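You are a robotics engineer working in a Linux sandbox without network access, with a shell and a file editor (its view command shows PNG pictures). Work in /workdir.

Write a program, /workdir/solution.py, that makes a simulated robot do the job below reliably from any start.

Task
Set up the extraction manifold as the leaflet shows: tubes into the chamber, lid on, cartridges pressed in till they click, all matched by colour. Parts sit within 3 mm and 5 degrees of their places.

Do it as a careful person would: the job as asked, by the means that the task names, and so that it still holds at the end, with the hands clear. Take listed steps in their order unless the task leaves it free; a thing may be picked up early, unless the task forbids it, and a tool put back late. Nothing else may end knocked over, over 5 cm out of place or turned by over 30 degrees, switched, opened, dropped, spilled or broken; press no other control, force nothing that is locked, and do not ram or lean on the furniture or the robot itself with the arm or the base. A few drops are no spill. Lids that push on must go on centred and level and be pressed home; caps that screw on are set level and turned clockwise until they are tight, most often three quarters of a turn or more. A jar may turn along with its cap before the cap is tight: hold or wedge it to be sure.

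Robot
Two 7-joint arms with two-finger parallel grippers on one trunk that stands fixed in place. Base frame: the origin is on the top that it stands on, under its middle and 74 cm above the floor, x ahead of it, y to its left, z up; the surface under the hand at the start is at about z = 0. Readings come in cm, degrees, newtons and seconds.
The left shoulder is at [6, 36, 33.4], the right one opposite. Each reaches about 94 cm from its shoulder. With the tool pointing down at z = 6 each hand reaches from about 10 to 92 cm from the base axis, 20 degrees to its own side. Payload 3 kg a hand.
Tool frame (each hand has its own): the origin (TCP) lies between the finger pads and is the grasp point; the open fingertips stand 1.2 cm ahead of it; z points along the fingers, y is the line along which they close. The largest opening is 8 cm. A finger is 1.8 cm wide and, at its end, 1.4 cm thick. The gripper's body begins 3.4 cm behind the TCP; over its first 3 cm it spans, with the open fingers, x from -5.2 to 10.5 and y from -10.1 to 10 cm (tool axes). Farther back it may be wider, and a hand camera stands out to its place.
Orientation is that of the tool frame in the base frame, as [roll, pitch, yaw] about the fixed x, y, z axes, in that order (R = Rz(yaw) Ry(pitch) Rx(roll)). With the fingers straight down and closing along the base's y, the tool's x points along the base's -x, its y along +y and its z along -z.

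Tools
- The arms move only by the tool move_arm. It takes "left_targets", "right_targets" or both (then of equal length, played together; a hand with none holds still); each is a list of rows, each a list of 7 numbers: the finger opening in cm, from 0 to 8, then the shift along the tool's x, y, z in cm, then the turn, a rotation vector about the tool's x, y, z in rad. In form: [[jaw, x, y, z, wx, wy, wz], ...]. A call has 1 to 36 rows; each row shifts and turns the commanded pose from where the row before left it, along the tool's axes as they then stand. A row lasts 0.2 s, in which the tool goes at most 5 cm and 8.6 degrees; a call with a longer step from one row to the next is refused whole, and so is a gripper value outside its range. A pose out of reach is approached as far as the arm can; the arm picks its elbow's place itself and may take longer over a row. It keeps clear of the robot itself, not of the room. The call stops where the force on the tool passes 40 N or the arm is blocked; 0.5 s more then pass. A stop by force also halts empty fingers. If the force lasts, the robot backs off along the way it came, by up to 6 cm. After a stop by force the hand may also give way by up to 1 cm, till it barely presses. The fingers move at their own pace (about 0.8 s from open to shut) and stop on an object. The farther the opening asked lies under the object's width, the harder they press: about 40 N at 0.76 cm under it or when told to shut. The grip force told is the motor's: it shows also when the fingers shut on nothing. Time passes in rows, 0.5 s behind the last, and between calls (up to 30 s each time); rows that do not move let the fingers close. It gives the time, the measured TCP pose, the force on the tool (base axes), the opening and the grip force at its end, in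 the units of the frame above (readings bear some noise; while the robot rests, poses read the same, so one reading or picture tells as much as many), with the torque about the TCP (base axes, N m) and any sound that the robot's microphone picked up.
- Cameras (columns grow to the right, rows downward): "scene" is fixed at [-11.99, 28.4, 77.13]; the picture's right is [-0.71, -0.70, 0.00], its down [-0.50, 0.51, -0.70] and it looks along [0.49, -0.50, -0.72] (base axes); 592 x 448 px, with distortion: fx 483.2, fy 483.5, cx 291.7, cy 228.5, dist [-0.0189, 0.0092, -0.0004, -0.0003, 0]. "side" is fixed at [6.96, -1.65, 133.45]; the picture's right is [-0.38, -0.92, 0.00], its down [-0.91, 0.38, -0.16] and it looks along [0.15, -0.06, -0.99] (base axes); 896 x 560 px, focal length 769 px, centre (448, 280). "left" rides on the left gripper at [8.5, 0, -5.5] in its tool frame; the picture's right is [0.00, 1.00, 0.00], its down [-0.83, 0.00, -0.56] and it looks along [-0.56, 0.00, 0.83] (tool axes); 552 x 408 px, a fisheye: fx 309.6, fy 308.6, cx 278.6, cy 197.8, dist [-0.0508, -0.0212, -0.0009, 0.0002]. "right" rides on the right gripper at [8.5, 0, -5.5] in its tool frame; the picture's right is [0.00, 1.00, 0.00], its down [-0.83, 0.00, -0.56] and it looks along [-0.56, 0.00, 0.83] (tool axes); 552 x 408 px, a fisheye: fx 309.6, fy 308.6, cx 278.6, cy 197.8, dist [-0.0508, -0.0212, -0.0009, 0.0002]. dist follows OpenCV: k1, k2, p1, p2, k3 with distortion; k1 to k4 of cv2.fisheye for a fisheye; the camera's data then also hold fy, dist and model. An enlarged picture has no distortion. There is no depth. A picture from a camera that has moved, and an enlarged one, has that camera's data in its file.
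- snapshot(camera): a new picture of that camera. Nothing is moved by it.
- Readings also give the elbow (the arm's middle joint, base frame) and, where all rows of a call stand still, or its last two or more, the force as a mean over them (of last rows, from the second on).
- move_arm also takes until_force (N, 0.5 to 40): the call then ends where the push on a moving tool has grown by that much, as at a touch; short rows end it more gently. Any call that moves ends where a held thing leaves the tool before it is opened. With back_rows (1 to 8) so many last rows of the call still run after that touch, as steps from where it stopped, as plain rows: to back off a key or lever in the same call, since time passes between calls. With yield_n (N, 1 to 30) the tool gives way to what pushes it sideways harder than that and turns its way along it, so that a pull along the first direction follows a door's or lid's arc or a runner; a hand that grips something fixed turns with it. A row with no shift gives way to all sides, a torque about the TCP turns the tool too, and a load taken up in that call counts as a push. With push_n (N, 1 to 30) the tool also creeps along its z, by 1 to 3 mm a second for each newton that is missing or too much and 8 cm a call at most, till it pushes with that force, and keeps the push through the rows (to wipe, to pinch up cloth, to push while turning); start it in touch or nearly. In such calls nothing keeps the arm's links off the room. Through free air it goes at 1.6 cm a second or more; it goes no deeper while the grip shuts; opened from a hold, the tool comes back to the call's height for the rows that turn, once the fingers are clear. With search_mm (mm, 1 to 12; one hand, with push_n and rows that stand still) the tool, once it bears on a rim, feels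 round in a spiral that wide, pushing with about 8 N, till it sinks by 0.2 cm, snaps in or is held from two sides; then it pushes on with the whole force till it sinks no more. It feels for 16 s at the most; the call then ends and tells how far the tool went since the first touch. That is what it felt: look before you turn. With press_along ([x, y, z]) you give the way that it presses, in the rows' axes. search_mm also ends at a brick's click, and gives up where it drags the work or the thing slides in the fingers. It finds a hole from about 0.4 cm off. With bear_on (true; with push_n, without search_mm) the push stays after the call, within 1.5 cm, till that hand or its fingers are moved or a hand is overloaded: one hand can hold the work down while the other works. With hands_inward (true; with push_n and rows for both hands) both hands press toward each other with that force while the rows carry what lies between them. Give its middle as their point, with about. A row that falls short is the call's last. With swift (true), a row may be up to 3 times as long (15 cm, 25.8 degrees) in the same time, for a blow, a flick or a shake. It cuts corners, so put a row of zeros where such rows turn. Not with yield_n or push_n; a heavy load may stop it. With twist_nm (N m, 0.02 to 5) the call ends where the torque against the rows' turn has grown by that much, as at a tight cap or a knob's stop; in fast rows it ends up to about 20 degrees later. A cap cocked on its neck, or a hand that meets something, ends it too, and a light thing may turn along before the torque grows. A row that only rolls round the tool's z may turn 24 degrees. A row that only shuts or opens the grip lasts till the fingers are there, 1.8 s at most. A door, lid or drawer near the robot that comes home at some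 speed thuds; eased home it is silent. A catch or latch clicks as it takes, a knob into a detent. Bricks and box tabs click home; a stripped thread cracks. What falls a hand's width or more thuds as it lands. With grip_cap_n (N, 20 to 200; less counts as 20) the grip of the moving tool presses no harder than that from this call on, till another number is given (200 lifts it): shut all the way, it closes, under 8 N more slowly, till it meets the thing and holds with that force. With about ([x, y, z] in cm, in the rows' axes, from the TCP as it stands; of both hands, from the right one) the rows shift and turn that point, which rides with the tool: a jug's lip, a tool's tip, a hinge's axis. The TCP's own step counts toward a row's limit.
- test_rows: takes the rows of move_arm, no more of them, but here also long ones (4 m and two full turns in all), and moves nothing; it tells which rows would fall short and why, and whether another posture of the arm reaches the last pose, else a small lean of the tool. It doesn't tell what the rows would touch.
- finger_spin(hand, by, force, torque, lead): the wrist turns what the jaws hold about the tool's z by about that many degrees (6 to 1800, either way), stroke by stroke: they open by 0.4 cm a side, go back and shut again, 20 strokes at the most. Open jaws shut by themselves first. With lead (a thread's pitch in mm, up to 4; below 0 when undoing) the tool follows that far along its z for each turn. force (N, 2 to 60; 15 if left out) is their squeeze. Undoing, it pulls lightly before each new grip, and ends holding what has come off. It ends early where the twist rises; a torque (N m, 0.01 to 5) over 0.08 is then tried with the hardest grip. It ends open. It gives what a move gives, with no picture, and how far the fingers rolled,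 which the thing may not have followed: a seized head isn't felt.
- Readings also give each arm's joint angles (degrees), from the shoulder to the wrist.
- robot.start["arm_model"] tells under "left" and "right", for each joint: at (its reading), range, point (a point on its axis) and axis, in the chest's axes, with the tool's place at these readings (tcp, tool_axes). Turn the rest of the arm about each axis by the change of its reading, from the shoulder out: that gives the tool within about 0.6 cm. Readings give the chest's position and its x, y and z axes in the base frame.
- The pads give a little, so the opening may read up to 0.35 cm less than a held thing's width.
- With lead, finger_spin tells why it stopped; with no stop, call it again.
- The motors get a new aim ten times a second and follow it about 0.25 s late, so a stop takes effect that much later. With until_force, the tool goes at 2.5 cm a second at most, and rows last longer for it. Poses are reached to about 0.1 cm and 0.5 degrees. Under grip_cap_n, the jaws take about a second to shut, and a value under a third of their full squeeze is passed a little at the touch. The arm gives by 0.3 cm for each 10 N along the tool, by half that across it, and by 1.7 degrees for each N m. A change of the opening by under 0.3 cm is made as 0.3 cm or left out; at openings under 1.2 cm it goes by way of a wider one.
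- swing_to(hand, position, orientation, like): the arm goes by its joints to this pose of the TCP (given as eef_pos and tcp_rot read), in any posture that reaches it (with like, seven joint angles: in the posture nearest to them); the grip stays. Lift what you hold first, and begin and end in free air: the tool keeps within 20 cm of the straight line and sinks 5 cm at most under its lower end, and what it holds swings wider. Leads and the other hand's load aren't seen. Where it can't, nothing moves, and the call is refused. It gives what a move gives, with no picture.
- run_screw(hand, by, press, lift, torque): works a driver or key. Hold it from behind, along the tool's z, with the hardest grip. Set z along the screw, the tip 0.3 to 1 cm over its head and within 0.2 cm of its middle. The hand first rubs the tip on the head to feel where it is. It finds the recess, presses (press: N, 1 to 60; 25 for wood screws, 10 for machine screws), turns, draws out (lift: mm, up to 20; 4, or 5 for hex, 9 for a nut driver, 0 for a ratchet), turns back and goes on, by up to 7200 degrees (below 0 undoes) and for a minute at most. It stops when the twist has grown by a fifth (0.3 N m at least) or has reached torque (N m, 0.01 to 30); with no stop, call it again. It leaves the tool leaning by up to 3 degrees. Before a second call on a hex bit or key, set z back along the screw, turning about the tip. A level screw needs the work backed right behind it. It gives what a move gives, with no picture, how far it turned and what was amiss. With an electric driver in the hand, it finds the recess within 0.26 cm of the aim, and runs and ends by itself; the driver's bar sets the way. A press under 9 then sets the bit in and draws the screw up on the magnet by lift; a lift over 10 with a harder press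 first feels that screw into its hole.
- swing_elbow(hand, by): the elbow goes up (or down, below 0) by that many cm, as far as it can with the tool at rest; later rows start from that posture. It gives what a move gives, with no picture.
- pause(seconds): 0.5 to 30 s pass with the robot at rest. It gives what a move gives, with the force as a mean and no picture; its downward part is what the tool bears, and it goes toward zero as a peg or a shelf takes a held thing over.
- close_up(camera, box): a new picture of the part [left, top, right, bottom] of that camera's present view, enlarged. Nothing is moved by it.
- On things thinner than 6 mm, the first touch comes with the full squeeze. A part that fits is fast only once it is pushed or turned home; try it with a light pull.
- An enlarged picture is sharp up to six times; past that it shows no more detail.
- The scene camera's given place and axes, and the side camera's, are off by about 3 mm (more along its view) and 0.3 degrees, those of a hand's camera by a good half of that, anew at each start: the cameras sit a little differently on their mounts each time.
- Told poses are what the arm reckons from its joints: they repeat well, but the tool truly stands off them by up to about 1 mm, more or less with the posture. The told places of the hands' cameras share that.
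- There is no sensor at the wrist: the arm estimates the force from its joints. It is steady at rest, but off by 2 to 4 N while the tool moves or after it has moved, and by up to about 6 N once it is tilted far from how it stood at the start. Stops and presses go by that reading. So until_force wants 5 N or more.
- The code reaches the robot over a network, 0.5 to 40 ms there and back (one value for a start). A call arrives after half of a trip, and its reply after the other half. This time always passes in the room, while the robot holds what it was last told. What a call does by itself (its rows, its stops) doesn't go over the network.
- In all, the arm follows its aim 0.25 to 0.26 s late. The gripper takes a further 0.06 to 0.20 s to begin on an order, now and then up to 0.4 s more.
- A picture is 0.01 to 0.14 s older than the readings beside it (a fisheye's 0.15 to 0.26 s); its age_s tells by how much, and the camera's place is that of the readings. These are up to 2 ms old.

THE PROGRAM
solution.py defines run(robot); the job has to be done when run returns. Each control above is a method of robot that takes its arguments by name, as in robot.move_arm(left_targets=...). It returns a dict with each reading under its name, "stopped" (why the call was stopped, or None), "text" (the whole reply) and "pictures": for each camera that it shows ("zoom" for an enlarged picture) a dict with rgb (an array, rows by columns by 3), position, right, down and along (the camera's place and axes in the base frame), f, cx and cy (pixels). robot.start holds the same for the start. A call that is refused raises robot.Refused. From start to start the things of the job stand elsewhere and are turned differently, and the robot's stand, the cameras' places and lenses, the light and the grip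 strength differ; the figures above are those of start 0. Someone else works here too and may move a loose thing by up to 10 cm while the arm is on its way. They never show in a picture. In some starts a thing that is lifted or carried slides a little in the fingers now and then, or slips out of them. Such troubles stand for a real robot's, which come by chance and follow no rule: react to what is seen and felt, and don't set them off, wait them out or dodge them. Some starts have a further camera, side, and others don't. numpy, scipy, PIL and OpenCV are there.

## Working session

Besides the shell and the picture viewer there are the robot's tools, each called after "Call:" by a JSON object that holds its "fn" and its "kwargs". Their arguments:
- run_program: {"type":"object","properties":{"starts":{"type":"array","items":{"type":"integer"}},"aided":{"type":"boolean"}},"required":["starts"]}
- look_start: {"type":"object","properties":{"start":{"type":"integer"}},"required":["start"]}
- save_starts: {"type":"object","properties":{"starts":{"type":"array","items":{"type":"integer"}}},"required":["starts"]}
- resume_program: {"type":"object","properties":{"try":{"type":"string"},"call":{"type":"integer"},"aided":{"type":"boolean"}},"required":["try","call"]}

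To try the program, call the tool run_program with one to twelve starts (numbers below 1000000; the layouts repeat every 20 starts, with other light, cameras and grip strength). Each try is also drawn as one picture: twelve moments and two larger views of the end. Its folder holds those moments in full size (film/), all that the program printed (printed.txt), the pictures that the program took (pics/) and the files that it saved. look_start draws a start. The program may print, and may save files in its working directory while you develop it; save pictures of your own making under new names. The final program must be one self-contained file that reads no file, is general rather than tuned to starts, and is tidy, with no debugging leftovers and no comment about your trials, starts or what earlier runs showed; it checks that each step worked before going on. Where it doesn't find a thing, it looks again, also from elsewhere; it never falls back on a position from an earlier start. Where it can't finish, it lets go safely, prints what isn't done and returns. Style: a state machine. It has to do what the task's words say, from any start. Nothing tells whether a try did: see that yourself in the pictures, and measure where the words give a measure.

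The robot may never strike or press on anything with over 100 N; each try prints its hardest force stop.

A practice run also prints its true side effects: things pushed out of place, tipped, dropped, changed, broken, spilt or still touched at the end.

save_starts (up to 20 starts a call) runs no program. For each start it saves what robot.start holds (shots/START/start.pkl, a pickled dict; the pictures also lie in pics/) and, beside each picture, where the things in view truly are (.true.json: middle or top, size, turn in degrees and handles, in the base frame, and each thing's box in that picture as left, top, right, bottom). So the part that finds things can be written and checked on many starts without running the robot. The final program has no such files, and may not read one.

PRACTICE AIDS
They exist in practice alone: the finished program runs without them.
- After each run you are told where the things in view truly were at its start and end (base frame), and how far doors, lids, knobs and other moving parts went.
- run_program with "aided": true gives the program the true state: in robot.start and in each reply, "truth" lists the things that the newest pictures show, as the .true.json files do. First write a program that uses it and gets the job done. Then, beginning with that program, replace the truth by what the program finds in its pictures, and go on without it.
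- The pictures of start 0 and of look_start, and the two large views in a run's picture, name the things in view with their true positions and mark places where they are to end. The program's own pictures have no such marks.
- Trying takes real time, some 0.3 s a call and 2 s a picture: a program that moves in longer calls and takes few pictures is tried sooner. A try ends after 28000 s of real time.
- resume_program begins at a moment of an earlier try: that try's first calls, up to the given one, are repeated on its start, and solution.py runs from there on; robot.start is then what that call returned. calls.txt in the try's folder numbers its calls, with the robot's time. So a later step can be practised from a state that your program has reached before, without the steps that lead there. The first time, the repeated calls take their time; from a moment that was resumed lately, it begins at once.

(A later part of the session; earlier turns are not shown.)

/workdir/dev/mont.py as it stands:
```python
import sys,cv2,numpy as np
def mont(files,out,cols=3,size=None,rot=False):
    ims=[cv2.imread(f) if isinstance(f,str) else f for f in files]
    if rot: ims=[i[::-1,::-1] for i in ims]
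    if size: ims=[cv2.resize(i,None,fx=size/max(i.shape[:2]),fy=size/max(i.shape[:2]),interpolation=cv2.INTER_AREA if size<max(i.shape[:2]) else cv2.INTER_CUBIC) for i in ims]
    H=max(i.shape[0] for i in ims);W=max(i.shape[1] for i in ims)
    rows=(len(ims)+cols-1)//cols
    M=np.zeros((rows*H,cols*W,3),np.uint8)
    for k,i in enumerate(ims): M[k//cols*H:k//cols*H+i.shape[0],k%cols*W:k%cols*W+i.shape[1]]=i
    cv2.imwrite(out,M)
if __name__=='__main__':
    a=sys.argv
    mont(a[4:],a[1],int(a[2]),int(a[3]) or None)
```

```bash
cd /workdir; cat src/d_pictures.py src/e_things.py
```

```text
# --------------------------------------------------------------------------- pictures

COLOURS = ('blue', 'green', 'yellow', 'red')
TINTS = {'blue': (-0.3, -0.7, 1.0), 'green': (-0.7, 1.0, -0.3), 'yellow': (0.5, 0.5, -1.0),
         'red': (1.0, -0.7, -0.3), 'mint': (-2.0, 2.0, 0.0), 'light': (0.5, 0.5, 0.5),
         'dark': (-0.5, -0.5, -0.5), 'slate': (-1.2, -0.4, 0.8), 'any': (0.6, 0.6, 0.6)}
HUES = {'blue': (206, 240), 'green': (108, 155), 'yellow': (30, 58), 'red': (350, 378)}
FAINTEST = {'blue': 40, 'green': 22, 'yellow': 34, 'red': 38}


def edges(points, tangents, outward, tint):
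    """Points of an outline; the tint is stronger on their inner side, 'any' on either."""
    columns = np.broadcast_arrays(points, tangents, outward, np.array(TINTS[tint]))
    return np.c_[np.hstack(columns), np.full(len(points), tint == 'any')]


def line(a, b, outward, tint, count=8):
    along_it = ((np.arange(count) + 0.5) / count)[:, None]
    return edges(a + along_it * np.subtract(b, a), np.subtract(b, a), outward, tint)


def arc(centre, radius, tint, outward=(1, 0), middle=0.0, half=np.pi, count=24):
    """Part of a level circle; outward is given as (away from the centre, up)."""
    count = int(round(count * half / np.pi))
    angles = middle + half * (2 * np.arange(count) + 1 - count) / max(count, 1)
    spokes = np.stack([np.cos(angles), np.sin(angles), 0 * angles], 1)
    return edges(centre + radius * spokes, np.cross(UP, spokes),
                 outward[0] * spokes + outward[1] * UP, tint)


def frame(x, y, z, tint, outward=1, count=14):
    """A level rectangle by its half sizes."""
    corners = np.array([[x, y, z], [-x, y, z], [-x, -y, z], [x, -y, z]])
    return np.vstack([line(a, b, outward * (a + b) * [1, 1, 0], tint, count)
                      for a, b in zip(corners, np.roll(corners, 1, 0))])


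class Barrel:
    """The lines that an upright cylinder shows to an eye."""

    def __init__(self, eye, radius, x=0.0):
        self.radius, self.foot = radius, np.array([x, 0.0, 0.0])
        self.facing = np.arctan2(eye[1], eye[0] - x)
        self.half = np.arccos(min(1.0, radius / (np.hypot(eye[0] - x, eye[1]) + 1e-9)))

    def sides(self, low, high, tint, count=6):
        spokes = [np.array([np.cos(a), np.sin(a), 0]) for a in
                  (self.facing - self.half, self.facing + self.half)]
        return np.vstack([line(self.foot + self.radius * s + low * UP,
                               self.foot + self.radius * s + high * UP, s, tint,
                               count * (self.half > 0.3)) for s in spokes])

    def front(self, z, up, tint):
        return arc(self.foot + z * UP, self.radius, tint, (0, up), self.facing, 0.85 * self.half)

    def rear(self, z, up, tint):
        return arc(self.foot + z * UP, self.radius, tint, (0, up), self.facing + np.pi,
                   np.pi - 1.1 * self.half)


class Picture:
    """An enlarged, white-balanced picture with the camera's pose and what blocks its view."""

    def __init__(self, data, pose, gains, blockers=()):
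        self.rgb = data['rgb'].astype(np.float32) * np.float32(gains)
        self.pose, self.back, self.eye = pose, inv(pose), pose[:3, 3]
        self.focal, self.centre = data['f'], np.array([data['cx'], data['cy']]) - 0.5
        self.blockers = list(blockers)
        self.patches = functools.cache(self.find_patches)

    def project(self, points):
        local = apply(self.back, points)
        return self.centre + self.focal * local[..., :2] / np.maximum(local[..., 2:], 1e-3)

    def rays(self, pixels):
        local = np.c_[(pixels - self.centre) / self.focal, np.ones(len(pixels))]
        return unit(local @ self.pose[:3, :3].T)

    def on_level(self, pixels, height):
        rays = self.rays(pixels)
        return self.eye + rays * (height - self.eye[2]) / np.minimum(rays[:, 2:], -1e-3)

    def shows(self, points, solids=()):
        pixels = self.project(points)
        shown = ((pixels > 4) & (pixels < np.array(self.rgb.shape[1::-1]) - 5)).all(1)
        for solid in [*self.blockers, *solids]:
            if shown.any():
                shown[shown] = ~solid.hides(self.eye, points[shown], 0.04)
        return shown

    def colour_at(self, points):
        pixels = self.project(points).astype(np.float32)
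        return cv2.remap(self.rgb, pixels[..., 0], pixels[..., 1], cv2.INTER_LINEAR,
                         borderMode=cv2.BORDER_REPLICATE)

    def find_patches(self, colour):
        """The middles of the patches of one colour."""
        hue, saturation, value = cv2.split(cv2.cvtColor(
            cv2.GaussianBlur(self.rgb, (0, 0), 1.0), cv2.COLOR_RGB2HSV))
        first, last = HUES[colour]
        chroma = saturation * value * ((hue - first) % 360 < last - first)
        found = []
        for least in FAINTEST[colour] * np.array([1, 1.6, 2.3]):
            mask = (chroma > least).astype(np.uint8)
            _, _, stats, middles = cv2.connectedComponentsWithStats(mask)
            area = stats[1:, cv2.CC_STAT_AREA] / self.focal ** 2
            found.append(middles[1:][(area > 1e-4) & (area < 0.1)])
        return np.vstack(found)

    def trace(self, thing, pose, solids):
        """The visible points of a thing's outline, the direction across it, and its tints."""
        rows = thing.outline(apply(inv(pose), self.eye))
        points = apply(pose, rows[:, :3])
        across = unit(np.cross(points - self.eye, rows[:, 3:6] @ pose[:3, :3].T))
        across *= np.sign((across * (rows[:, 6:9] @ pose[:3, :3].T)).sum(1))[:, None]
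        shown = self.shows(points, solids)
        return points[shown], across[shown], rows[shown, 9:12], rows[shown, 12] > 0

    def profiles(self, trace, offsets):
        points, across, tints, _ = trace
        colours = self.colour_at(points[:, None] + offsets[..., None] * across[:, None])
        return (colours * tints[:, None]).sum(-1)

    def match(self, trace, reach):
        """Offsets from an outline to the best edges, their strength, and cm to a pixel."""
        grain = np.linalg.norm(trace[0] - self.eye, axis=1) / self.focal
        steps = np.linspace(-1, 1, 25)
        reach = np.maximum(reach, 5 * grain)
        fall = -4 * gaussian_filter1d(self.profiles(trace, reach[:, None] * steps), 1.6, order=1,
                                      mode='nearest')
        fall = np.where(trace[3][:, None], np.abs(fall), fall)
        peaks = (fall[:, 1:-1] >= fall[:, :-2]) & (fall[:, 1:-1] >= fall[:, 2:])
        best = 1 + np.argmax(peaks * fall[:, 1:-1] * (1 - 0.6 * steps[1:-1] ** 2), 1)
        before, peak, after = (fall[np.arange(len(best)), best + i] for i in (-1, 0, 1))
        between = np.clip((before - after) / np.minimum(before - 2 * peak + after, -1e-6), -1, 1)
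        strength = np.clip((peak * peaks.any(1) - 4) / 14, 0, 1)
        return reach * (steps[best] + between / 24), strength, reach, grain


def contrast(thing, pose, pictures):
    """A quick measure of how well a thing at this pose agrees with the pictures' colours."""
    total = 0.0
    for picture in pictures:
        trace = picture.trace(thing, pose, ())
        if len(trace[0]):
            inner, outer = picture.profiles(trace, np.array([[-0.22, 0.22]])).T
            step = np.where(trace[3], 0.5 * np.abs(inner - outer), inner - outer)
            total += (np.clip(step / 40, -1, 1) - 0.1).sum()
    return total


def fit(thing, guess, pictures, slack, solids=(), reach=0.5):
    """Lays a thing's outline on the edges in the pictures.

    The slack tells how far off the guess may be, along and about its own axes. Gives the
    pose, the share of the visible outline that lies on edges, and that number of points.
    """
    prior = np.diag(1 / np.r_[slack[:3], np.radians(slack[3:])] ** 2)
    pose, hits, count = guess, 0.0, 0
    for span in reach * np.array([1, 0.7, 0.4, 0.2, 0.1, 0.05]):
        found = []
        for picture in pictures:
            trace = picture.trace(thing, pose, solids)
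            if len(trace[0]):
                found.append(np.column_stack([*trace[:2], *picture.match(trace, span)]))
        if not found:
            return guess, 0.0, 0.0
        found = np.vstack(found)
        points, across = apply(inv(pose), found[:, :3]), found[:, 3:6] @ pose[:3, :3]
        offset, strength, width, grain = found[:, 6:].T
        slope = np.c_[across, np.cross(points, across)]
        drift, step = step_between(guess, pose), np.zeros(6)
        for softness in (0.6, 0.4, 0.25, 0.25):
            miss = (offset - slope @ step) / (softness * width)
            weight = strength / (1 + miss ** 2) ** 2 / (0.3 * width + 0.01) ** 2
            step = np.linalg.solve(slope.T * weight @ slope + prior,
                                   slope.T * weight @ offset - prior @ drift)
        pose = pose @ twist(step)
        hits = (strength / (1 + ((offset - slope @ step) / (1.2 * grain + 0.02)) ** 4)).sum()
        count = len(offset)
    return pose, hits / count, hits


# --------------------------------------------------------------------------- the things

PLACES = {'red': -6.0, 'yellow': -2.0, 'green': 2.0, 'blue': 6.0}


class Pads:
    """The open finger pads as their own camera should see them."""

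    def __init__(self, mount):
        rows = []
        for side in (1, -1):
            for a, b, outward in (((-0.88, 4.05, -0.52), (-0.88, 4.75, -0.52), (-1, 0, 0)),
                                  ((-0.88, 4.0, -0.48), (-0.88, 4.0, 0.05), (0, -1, 0)),
                                  ((0.88, 4.1, 0.99), (0.88, 4.75, 0.99), (0, 0, 1)),
                                  ((0.88, 4.955, -0.4), (0.88, 4.955, 0.75), (0, 1, 0)),
                                  ((-0.8, 4.82, -0.52), (0.7, 4.82, -0.52), (0, 1, 0))):
                a, b, outward = np.array([a, b, outward]) * [1, side, 1]
                rows.append(line(apply(inv(mount), a), apply(inv(mount), b),
                                 outward @ mount[:3, :3], 'dark', 12))
        self.rows = np.vstack(rows)

    def outline(self, eye):
        return self.rows


class Thing:
    """Something on the bench: its pose once it is found, its outline and its solids."""
    MIDDLE, SHARE = (0, 0, 0), 0.35
    solids = ()
    opaque = True

    def __init__(self, name, colour=None):
        self.name, self.colour, self.pose = name, colour, None

    def body(self):
        return [] if self.pose is None else placed(self.solids, self.pose)

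    def skin(self):
        return np.vstack([solid.skin(0.9) for solid in self.solids])

    def slack(self, pose):
        """How far a guess of its pose may be off, along and about its own axes."""
        return 0.5, 0.5, 0.03, 0.1, 0.1, 5

    def agrees(self, pose, share, hits, pictures):
        """Whether a fit is good enough to be believed."""
        return share > self.SHARE and hits > 25


class Board(Thing):
    """A slate-blue plate with something standing on it."""
    TOP = 0.8

    def __init__(self, name, length, width, fittings):
        super().__init__(name)
        self.half = np.array([length, width]) / 2
        self.solids = [Solid(shift(0, 0, self.TOP / 2), (*self.half, self.TOP / 2)), *fittings]

    def outline(self, eye):
        return frame(*self.half, self.TOP - 0.1, 'slate')


class Leaflet(Thing):
    """Its frame is at its lower front edge, with x into the stand."""
    LEAN, WIDTH = 30, 42

    def span(self, low, high):
        """Covers wherever the sheet can reach, given the part of it that was seen."""
        sheet = box((-0.2, 12), (min(low, high - self.WIDTH) - 0.5,
                                 max(high, low + self.WIDTH) + 0.5), (-1, 31))
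        self.solids = [sheet.moved(turn('y', self.LEAN))]


class Chamber(Thing):
    RACK, RIM = 4.62, 9.6
    opaque = False
    solids = [box((-9, 9), (3.5, 4), (0, RIM)), box((-9, 9), (-4, -3.5), (0, RIM)),
              box((8.5, 9), (-4, 4), (0, RIM)), box((-9, -8.5), (-4, 4), (0, RIM)),
              box((-9.4, 9.4), (-4.4, 4.4), (0, 1)), box((9, 13), (-2.4, 2.4), (3, 9))]

    def outline(self, eye):
        rows = [frame(9.02, 4.02, 9.55, 'mint'), frame(8.38, 3.38, 9.55, 'mint', -1)]
        for colour, x in PLACES.items():
            rows += [arc((x, 0, self.RACK), 1.475, colour),
                     arc((x, 0, self.RACK), 1.0, colour, (-1, 0), count=12)]
        return np.vstack(rows)


class Lid(Thing):
    PLATE, BAR, PORT = 1.4, 2.63, 3.57
    SEAT, WIDTH, SHARE = 9.0, 5.4, 0.5
    solids = ([box((-9, 9), (-4, 4), (0, PLATE)), box((-8, 8), (-1.3, 1.3), (PLATE, BAR))]
              + [cylinder(0.7, 2.6, 3.6, x) for x in PLACES.values()])

    def outline(self, eye):
        rows = [frame(9.05, 4.01, 1.23, 'any', count=6)]
        for colour, x in PLACES.items():
            port = Barrel(eye, 0.672, x)
            rows += [port.rear(self.PORT, 1, colour), port.front(self.BAR, -1, colour),
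                     port.sides(self.BAR, self.PORT, colour, 3)]
        return np.vstack(rows)


class Rod(Thing):
    """A tube or a cartridge. Its frame is at its mouth, with z out of it."""
    WIDTH = 1.6

    def slack(self, pose):
        return (0.5, 0.5, 0.1, 2, 2, 1) if pose[2, 2] > 0.98 else (0.7, 0.7, 0.7, 15, 8, 1)

    def agrees(self, pose, share, hits, pictures):
        band = apply(pose, self.MIDDLE)
        return super().agrees(pose, share, hits, pictures) and any(
            (np.linalg.norm(np.cross(band - p.eye, p.rays(p.patches(self.colour))), axis=1) < 1.1).any()
            for p in pictures)


class Tube(Rod):
    LENGTH, RADIUS, BAND = 7.5, 0.8, (-2.27, -0.73)
    MIDDLE, SEAT, SHARE = (0, 0, -1.5), 8.55, 0.42
    opaque = False
    solids = [cylinder(RADIUS, -LENGTH, 0)]

    def outline(self, eye):
        band, glass = Barrel(eye, 0.805), Barrel(eye, 0.76)
        low, high = self.BAND
        ball = (0.8 - self.LENGTH) * UP
        view = unit(eye - ball)
        side = unit(np.cross(UP, view))
        angles = np.linspace(-1.2, 1.2, 9)[:, None]
        spokes = np.cos(angles) * np.cross(side, view) + np.sin(angles) * side
        return np.vstack([band.sides(low, high, self.colour, 8),
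                          band.front(low, -1, self.colour), band.front(high, 1, self.colour),
                          arc((0, 0, 0), 0.78, 'any', count=16), glass.sides(ball[2], low, 'any'),
                          edges(ball + 0.76 * spokes, np.cross(view, spokes), spokes, 'any')])


class Cartridge(Rod):
    LENGTH, RADIUS, BAND, BODY = 7.3, 0.8, (-3.4, -1.45), -6.4
    MIDDLE, SEAT, SHARE = (0, 0, -2.4), 10.05, 0.52
    FLANGE = cylinder(1.05, -0.2, 0)
    solids = [FLANGE, cylinder(RADIUS, BODY, 0), cylinder(0.2, -LENGTH, BODY)]

    def outline(self, eye):
        band, body, flange, tip = (Barrel(eye, radius) for radius in (0.795, 0.795, 1.053, 0.19))
        low, high = self.BAND
        barrel = np.vstack([band.sides(low, high, self.colour, 8),
                            band.front(low, -1, self.colour), band.front(high, 1, self.colour),
                            body.sides(self.BODY, low, 'any'), body.front(self.BODY, -1, 'any')])
        nose = tip.sides(-self.LENGTH, self.BODY, 'any', 6)
        rows = [barrel[~self.FLANGE.hides(eye, barrel[:, :3], 0.05)],
                nose[~self.solids[1].hides(eye, nose[:, :3], 0.05)], flange.front(-0.05, 1, 'any')]
        if eye[2] > 0.3 * np.hypot(*eye[:2]):
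            rows += [arc((0, 0, 0), 0.62, 'dark', count=16), flange.rear(-0.05, 1, 'any')]
        return np.vstack(rows)
```

```bash
cd /workdir; cat src/f_search.py src/g_hands.py src/h_bench.py
```

```text
# --------------------------------------------------------------------------- finding things

def spots(pictures, colour, height, solids):
    """Places at this height where the pictures agree on a patch of the colour."""
    points = np.vstack([p.on_level(p.patches(colour), height) for p in pictures])
    points = points[(np.abs(points[:, :2] - [32, 0]) < [28, 65]).all(1)]
    views, votes = np.zeros((2, len(points)))
    for picture in pictures:
        shown = picture.shows(points, solids)
        misses = np.cross((points - picture.eye)[:, None], picture.rays(picture.patches(colour)))
        views += shown
        votes += shown * np.maximum(0, 1 - (misses ** 2).sum(-1).min(1, initial=9) / 1.2)
    found = []
    for i in np.argsort(-votes):
        agreed = votes[i] > (0.5 if views[i] < 3 else 1.4)
        if agreed and all(np.linalg.norm(points[i] - other) > 0.6 for other in found):
            found.append(points[i])
    return found


def row_guesses(pictures, foot, height, solids):
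    """Poses for a thing at height 'foot' that bears the four colours in a row."""
    found = {colour: spots(pictures, colour, foot + height, solids) for colour in COLOURS}
    for a, b in itertools.combinations(COLOURS, 2):
        for p, q in itertools.product(found[a], found[b]):
            axis = unit(p - q)
            if abs(np.linalg.norm(p - q) - (PLACES[a] - PLACES[b])) < 0.7:
                x, y, _ = (p + q - axis * (PLACES[a] + PLACES[b])) / 2
                yield flat(x, y, foot, np.degrees(np.arctan2(axis[1], axis[0])))


def rod_guesses(pictures, rod, solids, taken):
    """Poses for a tube or cartridge that stands in its holder or lies, clear of 'taken'."""
    band = np.mean(rod.BAND)
    for height in (8.3 + band, 1.0, 1.9):
        for point in spots(pictures, rod.colour, height, solids):
            if clearance(point, taken) < 0.3:
                continue
            if height > 3:
                yield shift(*point[:2], 8.3)
                continue
            lying = [flat(*point, yaw) @ turn('y', 90) @ shift(0, 0, -band)
                     for yaw in range(0, 180, 20)]
            pose = max(lying, key=lambda pose: contrast(rod, pose, pictures))
            yield pose
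            yield pose @ shift(0, 0, band) @ turn('x', 180) @ shift(0, 0, -band)


def best_fit(thing, guesses, pictures, solids, taken=(), tries=10):
    """Fits the most promising guesses; gives the best pose, or None where none agrees."""
    tried, best, record = [], None, 0.0
    for guess in sorted(guesses, key=lambda pose: -contrast(thing, pose, pictures)):
        slack = thing.slack(guess)
        if len(tried) < tries and all(
                d > 1.2 or a > 0.8 * max(slack) for d, a in (gap(guess, other) for other in tried)):
            tried.append(guess)
            pose, share, hits = fit(thing, guess, pictures, slack, solids)
            if (share ** 2 * hits > record and thing.agrees(pose, share, hits, pictures)
                    and clearance(apply(pose, thing.MIDDLE), taken) > 0):
                best, record = pose, share ** 2 * hits
    return best


def board_guesses(pictures, board, taken):
    """Poses at which the pictures show a slate-blue border of the board's size."""
    cell, corner = 0.4, np.array([0.0, -70.0])
    grid = np.stack(np.meshgrid(np.arange(160), np.arange(350), indexing='ij'), -1) * cell + corner
    points = np.dstack([grid, np.full(grid.shape[:2], board.TOP)])
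    votes, views = np.zeros((2, *grid.shape[:2]), np.float32)
    for picture in pictures:
        shown = picture.shows(points.reshape(-1, 3)).reshape(votes.shape)
        red, green, blue = cv2.split(picture.colour_at(points))
        bluish = np.clip((blue - red - 3) / (0.12 * blue + 1), 0, 1)
        votes += shown * bluish * (abs(red + blue - 2 * green) < 15)
        views += shown
    slate = votes / np.maximum(views, 1.5)
    for solid in taken:
        slate[solid.distance(points) < 0.5] = 0
    patch = (np.indices((71, 71, 1)).transpose(1, 2, 3, 0)[:, :, 0] - [35, 35, 0]) * cell
    for yaw in range(0, 180, 5):
        beyond = (np.abs(apply(turn('z', -yaw), patch)[..., :2]) - board.half).max(-1)
        border = np.where(np.abs(beyond) < 1.2, -np.sign(beyond), 0).astype(np.float32)
        match = cv2.filter2D(slate, -1, border / (border > 0).sum())
        peaks = (match == cv2.dilate(match, np.ones((31, 31)))) & (match > 0.15)
        yield from (flat(x, y, 0, yaw) for x, y in grid[peaks])


def landmarks(pictures):
    """Points above the bench that two pictures both show, from the texture round them."""
    sift, matcher = cv2.SIFT_create(1500), cv2.BFMatcher(crossCheck=True)
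    marked = [(p, *sift.detectAndCompute(np.uint8(np.clip(p.rgb.mean(2), 0, 255)), None))
              for p in pictures]
    found = [np.zeros((0, 3))]
    for (a, keys_a, looks_a), (b, keys_b, looks_b) in itertools.combinations(marked, 2):
        if keys_a and keys_b and np.linalg.norm(b.eye - a.eye) > 3:
            pairs = matcher.match(looks_a, looks_b)
            u = a.rays(np.array([keys_a[m.queryIdx].pt for m in pairs]))
            v = b.rays(np.array([keys_b[m.trainIdx].pt for m in pairs]))
            normal = np.cross(u, v)
            depth = (np.cross(b.eye - a.eye, v) * normal).sum(1) / ((normal ** 2).sum(1) + 1e-9)
            points = a.eye + depth[:, None] * u
            meet = np.abs(unit(normal) @ (b.eye - a.eye)) < 0.15
            found.append(points[meet & (points[:, 2] > 1) & (points[:, 2] < 27)])
    return np.vstack(found)


def find_leaflet(leaflet, pictures):
    """Finds the leaflet as the leaning plane that holds the most landmarks."""
    points = landmarks(pictures)
    points = points[(points[:, 0] > 25) & (points[:, 0] < 80)]
    most = 15
    for yaw in range(-50, 51) if len(points) else ():
        local = apply(turn('z', -yaw), points)
        foot = local[:, 0] - local[:, 2] * np.tan(np.radians(leaflet.LEAN))
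        near = np.abs(foot[:, None] - foot) < 0.3
        on_it = near[near.sum(1).argmax()]
        if on_it.sum() > most:
            most = on_it.sum()
            leaflet.pose = turn('z', yaw) @ shift(np.median(foot[on_it]), 0, 0)
            leaflet.span(*np.percentile(local[on_it, 1], [1, 99]))
    return most > 15


# --------------------------------------------------------------------------- moving and looking

class Trouble(Exception):
    """A step did not go as it should."""


class Arm:
    """One arm with its gripper and camera, and the part that it carries."""

    def __init__(self, robot, hand, readings):
        self.robot, self.hand, self.readings = robot, hand, readings
        self.kinematics = Kinematics(robot.start, hand)
        self.side = self.kinematics.side
        self.lens = robot.start['pictures'][hand]
        camera = shift(*self.lens['position'])
        camera[:3, :3] = np.transpose([self.lens[axis] for axis in ('right', 'down', 'along')])
        self.mount = inv(self.pose) @ camera
        self.gains = None
        self.opening = 8.0
        self.part = self.held = None
        self.parked = self.still = False

    @property
    def pose(self):
        pose = shift(*self.readings[self.hand + '_eef_pos'])
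        angles = self.readings[self.hand + '_tcp_rot']
        pose[:3, :3] = Rotation.from_euler('xyz', angles, degrees=True).as_matrix()
        return pose

    @property
    def joints(self):
        return np.array(self.readings[self.hand + '_joint angles'])

    @property
    def width(self):
        return self.readings[self.hand + '_grip_width']

    @property
    def force(self):
        return np.array(self.readings[self.hand + '_ft_force'])

    def body(self):
        return placed(PALM + finger_solids(self.width), self.pose)

    def skin(self):
        """Points all over the hand and its part, in the tool's frame."""
        skin = hand_skin(round(self.width, 1))
        return skin if self.part is None else np.vstack([skin, apply(self.held, self.part.skin)])

    def call(self, control, **arguments):
        try:
            reply = getattr(self.robot, control)(**arguments)
        except self.robot.Refused as refusal:
            raise Trouble(f'the {self.hand} arm refused a move: {refusal}')
        self.readings.update(reply)
        self.still = control == 'pause'
        if self.part is not None:
            part = self.part
            part.pose = self.pose @ self.held
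            if self.width < part.WIDTH - 0.6:
                self.part = part.pose = None
                raise Trouble(f'the {part.name} slipped out of the fingers')
        return reply

    def follow(self, poses, pace=4.0, **limits):
        """Goes through the poses by 'pace' cm a row; gives the last reply."""
        rows, at = [], self.pose
        for goal in poses:
            distance, angle = gap(at, goal)
            count = int(np.ceil(max(distance / pace, angle / 8, 1)))
            stops = [blend(at, goal, i / count) for i in range(count + 1)]
            rows += [[self.opening, *step_between(a, b).tolist()] for a, b in zip(stops, stops[1:])]
            at = goal
        self.parked = False
        for first in range(0, len(rows), 36):
            reply = self.call('move_arm', **{self.hand + '_targets': rows[first:first + 36]},
                              **limits)
            if reply['stopped']:
                break
        return reply

    def is_at(self, pose, within=0.4):
        distance, angle = gap(self.pose, pose)
        return distance < within and angle < 3

    def creep(self, goal, force=9.0, pace=0.5):
        """Goes straight and slowly to a pose near things, and backs off from any touch."""
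        start = self.pose
        if self.follow([goal], pace, until_force=force)['stopped'] and not self.is_at(goal, 0.25):
            gone = gap(start, self.pose)[0]
            self.follow([blend(self.pose, start, min(1.0, 2.0 / (gone + 0.01)))], 1.0)
            raise Trouble(f'the {self.hand} hand touched something on its way')
        if not self.is_at(goal):
            raise Trouble(f'the {self.hand} hand fell short')

    def set_fingers(self, opening):
        self.opening = opening
        self.follow([self.pose])

    def grasp(self, part):
        self.set_fingers(0.0)
        if abs(self.width - part.WIDTH) > 0.35:
            return False
        self.part, self.held = part, inv(self.pose) @ part.pose
        return True

    def release(self, opening):
        self.part = None
        self.set_fingers(opening)

    def window(self, points, margin):
        """The box in the fisheye picture that holds the points with a margin in cm."""
        local = apply(inv(self.pose @ self.mount), np.atleast_2d(points))
        off_axis = np.hypot(local[:, :1], local[:, 1:2]) + 1e-9
        angle = np.arctan2(off_axis, local[:, 2:])
        angle *= 1 + self.lens['dist'][0] * angle ** 2 + self.lens['dist'][1] * angle ** 4
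        pixels = [self.lens['cx'], self.lens['cy']] + self.lens['f'] * angle * local[:, :2] / off_axis
        border = self.lens['f'] * margin / np.linalg.norm(local, axis=1, keepdims=True)
        low = np.clip((pixels - border).min(0), [70, 0], [420, 320])
        high = np.clip((pixels + border).max(0), low + 60, [484, 384])
        return [int(v) for v in (*low, *high)]

    def zoom(self, window):
        if not self.still:
            self.call('pause', seconds=0.5)
        return self.robot.close_up(camera=self.hand, box=window)['pictures']['zoom']

    def develop(self, data, tool):
        return Picture(data, tool @ self.mount, self.gains, placed(finger_solids(self.width), tool))

    def look(self, points, margin):
        data = self.zoom(self.window(points, margin))
        return self.develop(data, self.pose)

    def calibrate(self):
        """Finds how the camera sits on its mount, from the sight of the open finger pads."""
        windows = [self.window(apply(self.pose, [0, y, 0.2]), 1.7) for y in (-4.4, 4.4)]
        pictures = [Picture(self.zoom(window), np.eye(4), 1) for window in windows]
        pose, share, _ = fit(Pads(self.mount), np.eye(4), pictures, [0.18] * 6)
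        if share > 0.8:
            self.mount = self.mount @ inv(pose)
        return share > 0.8


# --------------------------------------------------------------------------- the bench

FIXTURES = [box((-20, 120), (-100, 100), (-10, 0)), box((-5, 8), (-5, 5), (0, 70)),
            cylinder(9.5, 0, 40, 6, 36), cylinder(9.5, 0, 40, 6, -36)]


class Bench:
    """What is known of the things on the bench."""

    def __init__(self):
        self.chamber, self.lid = Chamber('chamber'), Lid('lid')
        self.leaflet = Leaflet('leaflet')
        self.tubes = [Tube(f'{colour} tube', colour) for colour in COLOURS]
        self.cartridges = [Cartridge(f'{colour} cartridge', colour) for colour in COLOURS]
        pegs = [cylinder(0.75, 0, 1.9, x, y) for x in (-6.6, -2.2, 2.2, 6.6) for y in (-5.2, 5.2)]
        self.tray = Board('tray', 20, 14.4, pegs)
        self.holder = Board('tube holder', 19, 8, [box((-8.5, 8.5), (-1.7, 1.7), (0, 3.4))])
        self.parts = [*self.tubes, self.lid, *self.cartridges]
        self.things = [self.chamber, self.leaflet, self.tray, self.holder, *self.parts]
        self.done = set()

    def due(self):
        """The parts of the first step that is not finished."""
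        for step in (self.tubes, [self.lid], self.cartridges):
            if left := [part for part in step if part not in self.done]:
                return left
        return []

    def seat(self, part):
        """Where a part belongs."""
        if part is self.lid:
            return self.chamber.pose @ shift(0, 0, part.SEAT)
        base = self.lid if part in self.cartridges else self.chamber
        return base.pose @ shift(PLACES[part.colour], 0, part.SEAT)

    def obstacles(self, *but):
        return FIXTURES + [s for thing in self.things if thing not in but for s in thing.body()]

    def occluders(self, thing):
        return [s for other in self.things if other.opaque and other is not thing
                for s in other.body()]

    def deck(self):
        """The height of the tallest loose thing, wherever it may stand by now."""
        if self.done & set(self.cartridges):
            return Lid.SEAT + Cartridge.SEAT
        return Lid.SEAT + Lid.PORT if self.lid in self.done else Chamber.RIM

    def guesses(self, thing, pictures):
        screen = self.leaflet.body()
        if thing is self.chamber:
            return row_guesses(pictures, 0, thing.RACK, screen)
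        if thing is self.lid:
            feet = (thing.SEAT,) if thing in self.done else (0, Board.TOP)
            return [pose for z in feet for pose in row_guesses(pictures, z, 3.3, screen)]
        if isinstance(thing, Board):
            return board_guesses(pictures, thing, self.tray.body() if thing is self.holder else [])
        return rod_guesses(pictures, thing, screen, self.look_alikes(thing))

    def look_alikes(self, rod):
        """The solids of other things that bear the colour of this tube or cartridge."""
        solids = self.lid.body()[2:]
        if self.chamber.pose is not None:
            solids.append(box((-9, 9), (-4, 4), (0, Chamber.RIM)).moved(self.chamber.pose))
        if rod in self.tubes:
            solids += self.cartridges[COLOURS.index(rod.colour)].body()
        return solids

    def locate(self, thing, pictures, afresh=False):
        """Finds a thing where it was last, or afresh anywhere in the pictures."""
        guesses = [] if thing.pose is None else [thing.pose]
        if afresh:
            guesses += self.guesses(thing, pictures)
        taken = self.look_alikes(thing) if afresh and isinstance(thing, Rod) else []
        pose = best_fit(thing, guesses, pictures, self.occluders(thing), taken)
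        if pose is not None:
            self.put(thing, pose)
        return pose is not None

    def put(self, thing, pose):
        """Notes a thing's pose; what is already assembled goes with it."""
        thing.pose = pose
        if thing is self.lid and thing in self.done:
            self.chamber.pose = flat(*pose[:2, 3], 0, yaw_of(pose))
        if thing in (self.chamber, self.lid):
            for part in self.done - {self.lid}:
                part.pose = self.seat(part)

    def read(self, pictures, held=None):
        """Finds everything afresh; what the pictures do not show is forgotten."""
        find_leaflet(self.leaflet, pictures)
        base = self.lid if self.lid in self.done else self.chamber
        loose = [part for part in (self.lid, *self.cartridges, *self.tubes)
                 if part not in self.done and part is not held]
        for thing in (self.tray, self.holder, *loose):
            thing.pose = None
        for thing in (base, *loose, self.tray, self.holder):
            if not self.locate(thing, pictures, afresh=True):
                thing.pose = None
```

```bash
cd /workdir; cat dev/lib.py dev/t_survey.py; cat solution.py
```

```text
import glob,pickle,sys,os
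sys.path.insert(0,'/workdir/dev')
for _f in sorted(glob.glob('/workdir/src/*.py')): exec(compile(open(_f).read(),_f,'exec'))
from mont import mont
np.set_printoptions(precision=3,suppress=True,linewidth=170)
def load(f): return pickle.load(open(f,'rb'))
MOUNT=shift(8.5,0,-5.5)@turn('y',-34.2)@turn('z',90)
def draw(p,items,scale=1,crop=None):
    im=np.clip(p.rgb[:,:,::-1],0,255).astype(np.uint8)
    im=cv2.resize(im,None,fx=scale,fy=scale,interpolation=cv2.INTER_CUBIC);U=[]
    for thing,pose in items:
        t=p.trace(thing,pose,())
        if not len(t[0]):continue
        u=(p.project(t[0])+.5)*scale;U.append(u)
        for a in u: cv2.circle(im,(int(a[0]*4-2),int(a[1]*4-2)),4,(255,0,255),-1,cv2.LINE_AA,2)
    if crop and U:
        U=np.vstack(U);c=(U.min(0)+U.max(0))/2;r=np.ptp(U,axis=0).max()/2*1.3+10
        im=cv2.resize(cv2.getRectSubPix(im,(int(2*r),int(2*r)),tuple(c)),(crop,crop),interpolation=cv2.INTER_CUBIC)
    return im
def tool_of(read,h):
    T=shift(*read[h+'_eef_pos']);T[:3,:3]=Rotation.from_euler('xyz',read[h+'_tcp_rot'],degrees=True).as_matrix();return T
_M=load('/workdir/dev/mounts.pkl')
def gains_of(s,h):
    return 140/np.median(np.vstack([load(f'/workdir/data/{s}/z{h}{k}.pkl')['pic']['rgb'].reshape(-1,3)[::7] for k in range(3)]),0)
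_G={}
def pic(s,n):
    d=load(f'/workdir/data/{s}/{n}.pkl');h=d['hand'][0]
    if (s,h) not in _G:_G[s,h]=gains_of(s,h)
    return Picture(d['pic'],d['tool']@_M[s,h],_G[s,h],placed(finger_solids(d['jaw']),d['tool']))
def truth(s):
    T={}
    for n in('zr0','zr1','zr2','zl0','zl1','zl2','t0'):
        t=load(f'/workdir/data/{s}/{n}.pkl')['truth']
        for k in set(x['name'] for x in t):
            v=[x for x in t if x['name']==k]
            if len(v)>len(T.get(k,[])):T[k]=v
    return T
import sys;sys.path.insert(0,'/workdir/dev')
from lib import *
import time
def one(s):
    t0=time.time();T=truth(s);o=[s];b=Bench()
    P=[pic(s,f'z{h}{k}') for h in'rl' for k in range(3)];b.read(P)
    for t,name,m in[(b.chamber,'manifold chamber',(1.75,0,4.8)),(b.lid,'manifold lid',(0,0,1.8)),(b.tray,'cartridge holder',(0,0,1)),(b.holder,'collection tube holder',(0,0,1.7))]+[(r,'collection tube',(0,0,-3.75)) for r in b.tubes]+[(r,'extraction cartridge',(0,0,-3.65)) for r in b.cartridges]:
        if t.pose is None:o.append('NONE-'+t.name);continue
        d=min(np.linalg.norm(apply(t.pose,m)-x['centre']) for x in T[name]);p,q,n=fit(t,t.pose,P,t.slack(t.pose),b.occluders(t))
        o.append(f'{q:.2f}'+(f' BAD-{t.name}-{d:.1f}' if d>.35 else ''))
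    print(*o,round(time.time()-t0,1),flush=True);return {t.name:(t.pose,t.solids) for t in b.things}
if __name__=='__main__':
    from multiprocessing import Pool
    S=[int(a) for a in sys.argv[1:]] or range(20)
    pickle.dump(dict(zip(S,Pool(2).map(one,S,1))),open('/tmp/survey2.pkl','wb'))
"""Sets up the extraction manifold: tubes into the chamber, lid on, cartridges clicked in.

Everything is found with the two hand cameras, by fitting the outlines of the parts to the
pictures. Lengths are in cm, angles in degrees, poses are 4 x 4 matrices.
"""
import functools
import itertools

import cv2
import numpy as np
from scipy.ndimage import gaussian_filter1d
from scipy.spatial.transform import Rotation

# --------------------------------------------------------------------------- geometry

UP = np.array([0.0, 0.0, 1.0])


def turn(axis, angle):
    """Rotation about one axis; an array of angles gives an array of poses."""
    a = np.radians(np.asarray(angle, float))
    i, j, k = {'x': (0, 1, 2), 'y': (1, 2, 0), 'z': (2, 0, 1)}[axis]
    pose = np.zeros(a.shape + (4, 4))
    pose[..., i, i] = pose[..., 3, 3] = 1
    pose[..., j, j] = pose[..., k, k] = np.cos(a)
    pose[..., k, j] = np.sin(a)
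    pose[..., j, k] = -np.sin(a)
    return pose


def shift(x, y, z):
    pose = np.eye(4)
    pose[:3, 3] = x, y, z
    return pose


def inv(pose):
    return np.linalg.inv(pose)


def apply(pose, points):
    return np.asarray(points, float) @ pose[:3, :3].T + pose[:3, 3]


def unit(v):
    return v / (np.linalg.norm(v, axis=-1, keepdims=True) + 1e-12)


def twist(step):
    """The pose made of a shift and a rotation vector."""
    pose = shift(*step[:3])
    pose[:3, :3] = Rotation.from_rotvec(step[3:]).as_matrix()
    return pose


def step_between(a, b):
    """Shift and rotation vector that lead from a to b, in the axes of a."""
    d = inv(a) @ b
    return np.r_[d[:3, 3], Rotation.from_matrix(d[:3, :3]).as_rotvec()]


def gap(a, b):
    """Distance and angle between two poses."""
    step = step_between(a, b)
    return np.linalg.norm(step[:3]), np.degrees(np.linalg.norm(step[3:]))


def blend(a, b, t):
    return a @ twist(step_between(a, b) * t)


def flat(x, y, z, yaw):
    return shift(x, y, z) @ turn('z', yaw)


def yaw_of(pose):
    return np.degrees(np.arctan2(pose[1, 0], pose[0, 0]))


def pointing_down(point, yaw=0.0, lean=0.0):
    """A tool pose; at yaw 0 its camera is toward -x, and a lean lowers the camera's side."""
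    return flat(*point, yaw) @ turn('y', 180 - lean)


def along(point, direction):
    """A pose at the point whose z is the direction and whose y is level."""
    z = unit(np.asarray(direction, float))
    y = unit(np.cross(UP, z)) if abs(z[2]) < 0.9999 else np.array([0.0, 1.0, 0.0])
    x = unit(np.cross(y, z))
    pose = shift(*point)
    pose[:3, :3] = np.stack([x, np.cross(z, x), z], 1)
    return pose


def angle_between(a, b):
    return np.degrees(np.arccos(np.clip(unit(a) @ unit(b), -1, 1)))


# --------------------------------------------------------------------------- the arms

UPPER_ARM = np.array([8.25, 0.0, 31.6])
FOREARM = np.array([-8.25, 0.0, 38.4])
WRIST_TO_TOOL = np.array([-8.8, 0.0, 20.7])
RESTING = np.array([-25.0, -30.0, 0.0, 105.0, 0.0, 95.0, 0.0])


class Kinematics:
    """Forward and inverse kinematics of one arm."""

    def __init__(self, start, hand):
        model = start['arm_model'][hand]
        self.side = 1 if hand == 'left' else -1
        self.signs = np.where(np.arange(7) % 2, 1, -self.side)
        self.shoulder = np.add(start['chest position'], model['point'][0])
        self.low, self.high = np.array(model['range']).T

    def chain(self, joints):
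        """The tool's pose, the elbow and the wrist."""
        q = np.asarray(joints) * self.signs
        upper = turn('z', q[..., 0]) @ turn('y', q[..., 1]) @ turn('z', q[..., 2])
        fore = upper @ turn('y', q[..., 3])
        hand = fore @ turn('z', q[..., 4]) @ turn('y', q[..., 5])
        elbow = self.shoulder + upper[..., :3, :3] @ UPPER_ARM
        wrist = elbow + fore[..., :3, :3] @ FOREARM
        pose = hand @ turn('z', q[..., 6])
        pose[..., :3, 3] = wrist + hand[..., :3, :3] @ WRIST_TO_TOOL
        return pose, elbow, wrist

    def postures(self, pose):
        """All sets of joint angles for a pose, sampled along the last joint."""
        q7 = np.arange(self.low[6], self.high[6], 1.0) * self.signs[6]
        hand = (pose @ turn('z', -q7))[:, :3, :3]
        reach = pose[:3, 3] - hand @ WRIST_TO_TOOL - self.shoulder
        a, b = np.linalg.norm(UPPER_ARM), np.linalg.norm(FOREARM)
        bend = ((reach ** 2).sum(1) - a * a - b * b) / (2 * a * b)
        straight = np.arctan2(*UPPER_ARM[::2]) - np.arctan2(*FOREARM[::2])
        q4 = np.degrees(straight + np.arccos(np.clip(bend, -1, 1)))
        in_fore = turn('y', -q4)[:, :3, :3] @ UPPER_ARM + FOREARM
        in_hand = np.einsum('nji,nj->ni', hand, reach)
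        sine = -in_hand[:, 1] / in_fore[:, 0]
        ok = (np.abs(bend) < 1) & (np.abs(sine) < 1)
        hand, q4, q7, in_fore, in_hand = hand[ok], q4[ok], q7[ok], in_fore[ok], in_hand[ok]
        roll = np.degrees(np.arcsin(sine[ok]))
        found = []
        for q5 in (roll, (360 - roll) % 360 - 180):
            q6 = np.degrees(np.arctan2(in_fore[:, 0] * np.cos(np.radians(q5)), in_fore[:, 2])
                            - np.arctan2(in_hand[:, 0], in_hand[:, 2]))
            q6 = (q6 + 107) % 360 - 107
            upper = hand @ (turn('y', -q6) @ turn('z', -q5) @ turn('y', -q4))[:, :3, :3]
            for s in (1, -1):
                q1 = np.degrees(np.arctan2(s * upper[:, 1, 2], s * upper[:, 0, 2]))
                q2 = s * np.degrees(np.arccos(np.clip(upper[:, 2, 2], -1, 1)))
                q3 = np.degrees(np.arctan2(s * upper[:, 2, 1], -s * upper[:, 2, 0]))
                found.append(np.stack([q1, q2, q3, q4, q5, q6, q7], 1) * self.signs)
        found = np.vstack(found)
        return found[((found > self.low) & (found < self.high)).all(1)]

    def strain(self, q):
        """How awkward a posture is: twisted, near a joint's end or nearly stretched out."""
        room = np.minimum(q - self.low, self.high - q)
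        room[..., 3] = np.minimum(room[..., 3], (q[..., 3] - 30) / 1.5)
        tight = (np.maximum(0, 1 - room / 18) ** 2).sum(-1) + 50 * (room.min(-1) < 3)
        return (q[..., 2] / 45) ** 2 + (q[..., 4] / 110) ** 2 + 4 * tight

    def solve(self, pose, near=None):
        """The easiest posture for a pose and its strain; None where there is no good one."""
        q = self.postures(pose)
        if not len(q):
            return None, np.inf
        strain = self.strain(q)
        cost = strain if near is None else strain + (((q - near) / 50) ** 2).sum(1)
        best = np.argmin(cost)
        return (q[best], strain[best]) if strain[best] < 6 else (None, np.inf)


import pickle
CAM=np.array([8.5,0,-5.5])
class B:
    def __init__(s,r):
        s.r=r;s.last=r.start;s.k={h:Kinematics(r.start,h) for h in('left','right')};s.jaw={'left':8,'right':8};s.log=open('log.txt','w')
    def p(s,*a): print(*a,file=s.log,flush=True)
    def pose(s,h):
        T=shift(*s.last[h+'_eef_pos']);T[:3,:3]=Rotation.from_euler('xyz',s.last[h+'_tcp_rot'],degrees=True).as_matrix();return T
    def follow(s,h,poses,step=4.5,jaw=None,**k):
        if jaw is not None:s.jaw[h]=jaw
        rows=[];a=s.pose(h)
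        for b in poses:
            d,t=gap(a,b);n=int(max(1,np.ceil(d/step),np.ceil(t/8)));c=a
            for i in range(n):
                e=blend(a,b,(i+1)/n);rows.append([s.jaw[h]]+step_between(c,e).tolist());c=e
            a=b
        for i in range(0,len(rows),36):
            s.last=s.r.move_arm(**{h+'_targets':rows[i:i+36]},**k)
            x=[l[:150] for l in s.last['text'].split('\n') if not l.startswith(('left_','right_','chest','clock')) and 'joints allow' not in l]
            if x:s.p(x)
            if s.last['stopped']:break
    def joint(s,h,T=None,q=None,tag=''):
        k=s.k[h];q0=np.array(s.last[h+'_joint angles'])
        if q is None:q=k.solve(T)[0]
        if q is None:s.p('no ik',h,tag,T[:3,3]);return False
        n=int(np.abs(q-q0).max()/6)+1
        P=list(k.chain(q0+(q-q0)*np.linspace(0,1,n+1)[1:,None])[0])
        s.follow(h,P);s.p(tag,h,np.round(q),s.last[h+'_joint angles'],np.round(gap(s.pose(h),P[-1]),2));return True
    def save(s,h,name,box=None,X=None,rad=None):
        if X is not None:
            c=inv(s.pose(h)@shift(*CAM)@turn('y',-34.2)@turn('z',90))@np.r_[X,1];r=np.hypot(*c[:2]);t=np.arctan2(r,c[2]);u=np.array([278.6,197.8])+309*t*(1-.05*t*t)*c[:2]/r
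            e=309*rad/np.linalg.norm(c[:3]);box=[int(max(0,u[0]-e)),int(max(0,u[1]-e)),int(min(552,u[0]+e)),int(min(408,u[1]+e))]
        r=s.r.close_up(camera=h,box=box) if box else s.r.snapshot(camera=h)
        pickle.dump(dict(pic=r['pictures']['zoom' if box else h],hand=h,tool=s.pose(h),other=s.pose('left' if h=='right' else 'right'),jaw=s.last[h+'_grip_width'],truth=r.get('truth')),open(name+'.pkl','wb'))
    def settle(s): s.last=s.r.pause(seconds=.5)

def run(robot):
    np.set_printoptions(precision=3,suppress=True,linewidth=170)
    b=B(robot);h='left'
    b.joint('right',q=RESTING)
    def err(T):
        M=b.pose(h);return (apply(M,[0,0,6])-apply(T,[0,0,6])), np.round(gap(M,T),2), b.last[h+'_ft_force']
    for P,yaw in(((30,-5,26),-60),((28,2,26),20),((34,0,26),-150)):
        T=pointing_down(P,yaw)
        b.joint(h,T);b.p('arrive',*err(T));b.settle();b.p('settled',*err(T));b.settle();b.p('settled2',*err(T))
        for i in range(2):
            b.follow(h,[T]);b.p(' corr',*err(T));b.settle();b.p('  settled',*err(T))
        for d in((.05,0,0),(0,.05,0),(-.1,0,0),(0,-.1,0),(0,0,-.5),(0,0,-1),(0,0,1.5)):
            T=shift(*d)@b.pose(h);b.follow(h,[T],step=.25);b.p(' small',d,*err(T));b.settle();b.p('  settled',*err(T))
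        T=shift(0,0,-1.5)@b.pose(h);t=b.last['clock'];b.follow(h,[T],step=.1,until_force=5);b.p(' guarded',*err(T),b.last['clock']-t)
        T=shift(0,0,8)@b.pose(h);b.follow(h,[T]);b.settle()
        for uf in(5,8):
          T=shift(0,0,-8)@b.pose(h);t=b.last['clock'];b.follow(h,[T],step=.5,until_force=uf);b.p(' guarded8',*err(T),b.last['clock']-t,b.last['stopped'])
          T=shift(0,0,8)@b.pose(h);b.follow(h,[T],step=.5,until_force=uf);b.p(' up',b.last['stopped'])
    for j in(3,2.2,2.0,1.6,0,1.0,8):
        b.follow(h,[b.pose(h)],jaw=j);b.p(' jaw',j,b.last[h+'_grip_width'],b.last[h+'_finger_force'],b.last['clock'])
    b.p(b.last['text'][:900])
```

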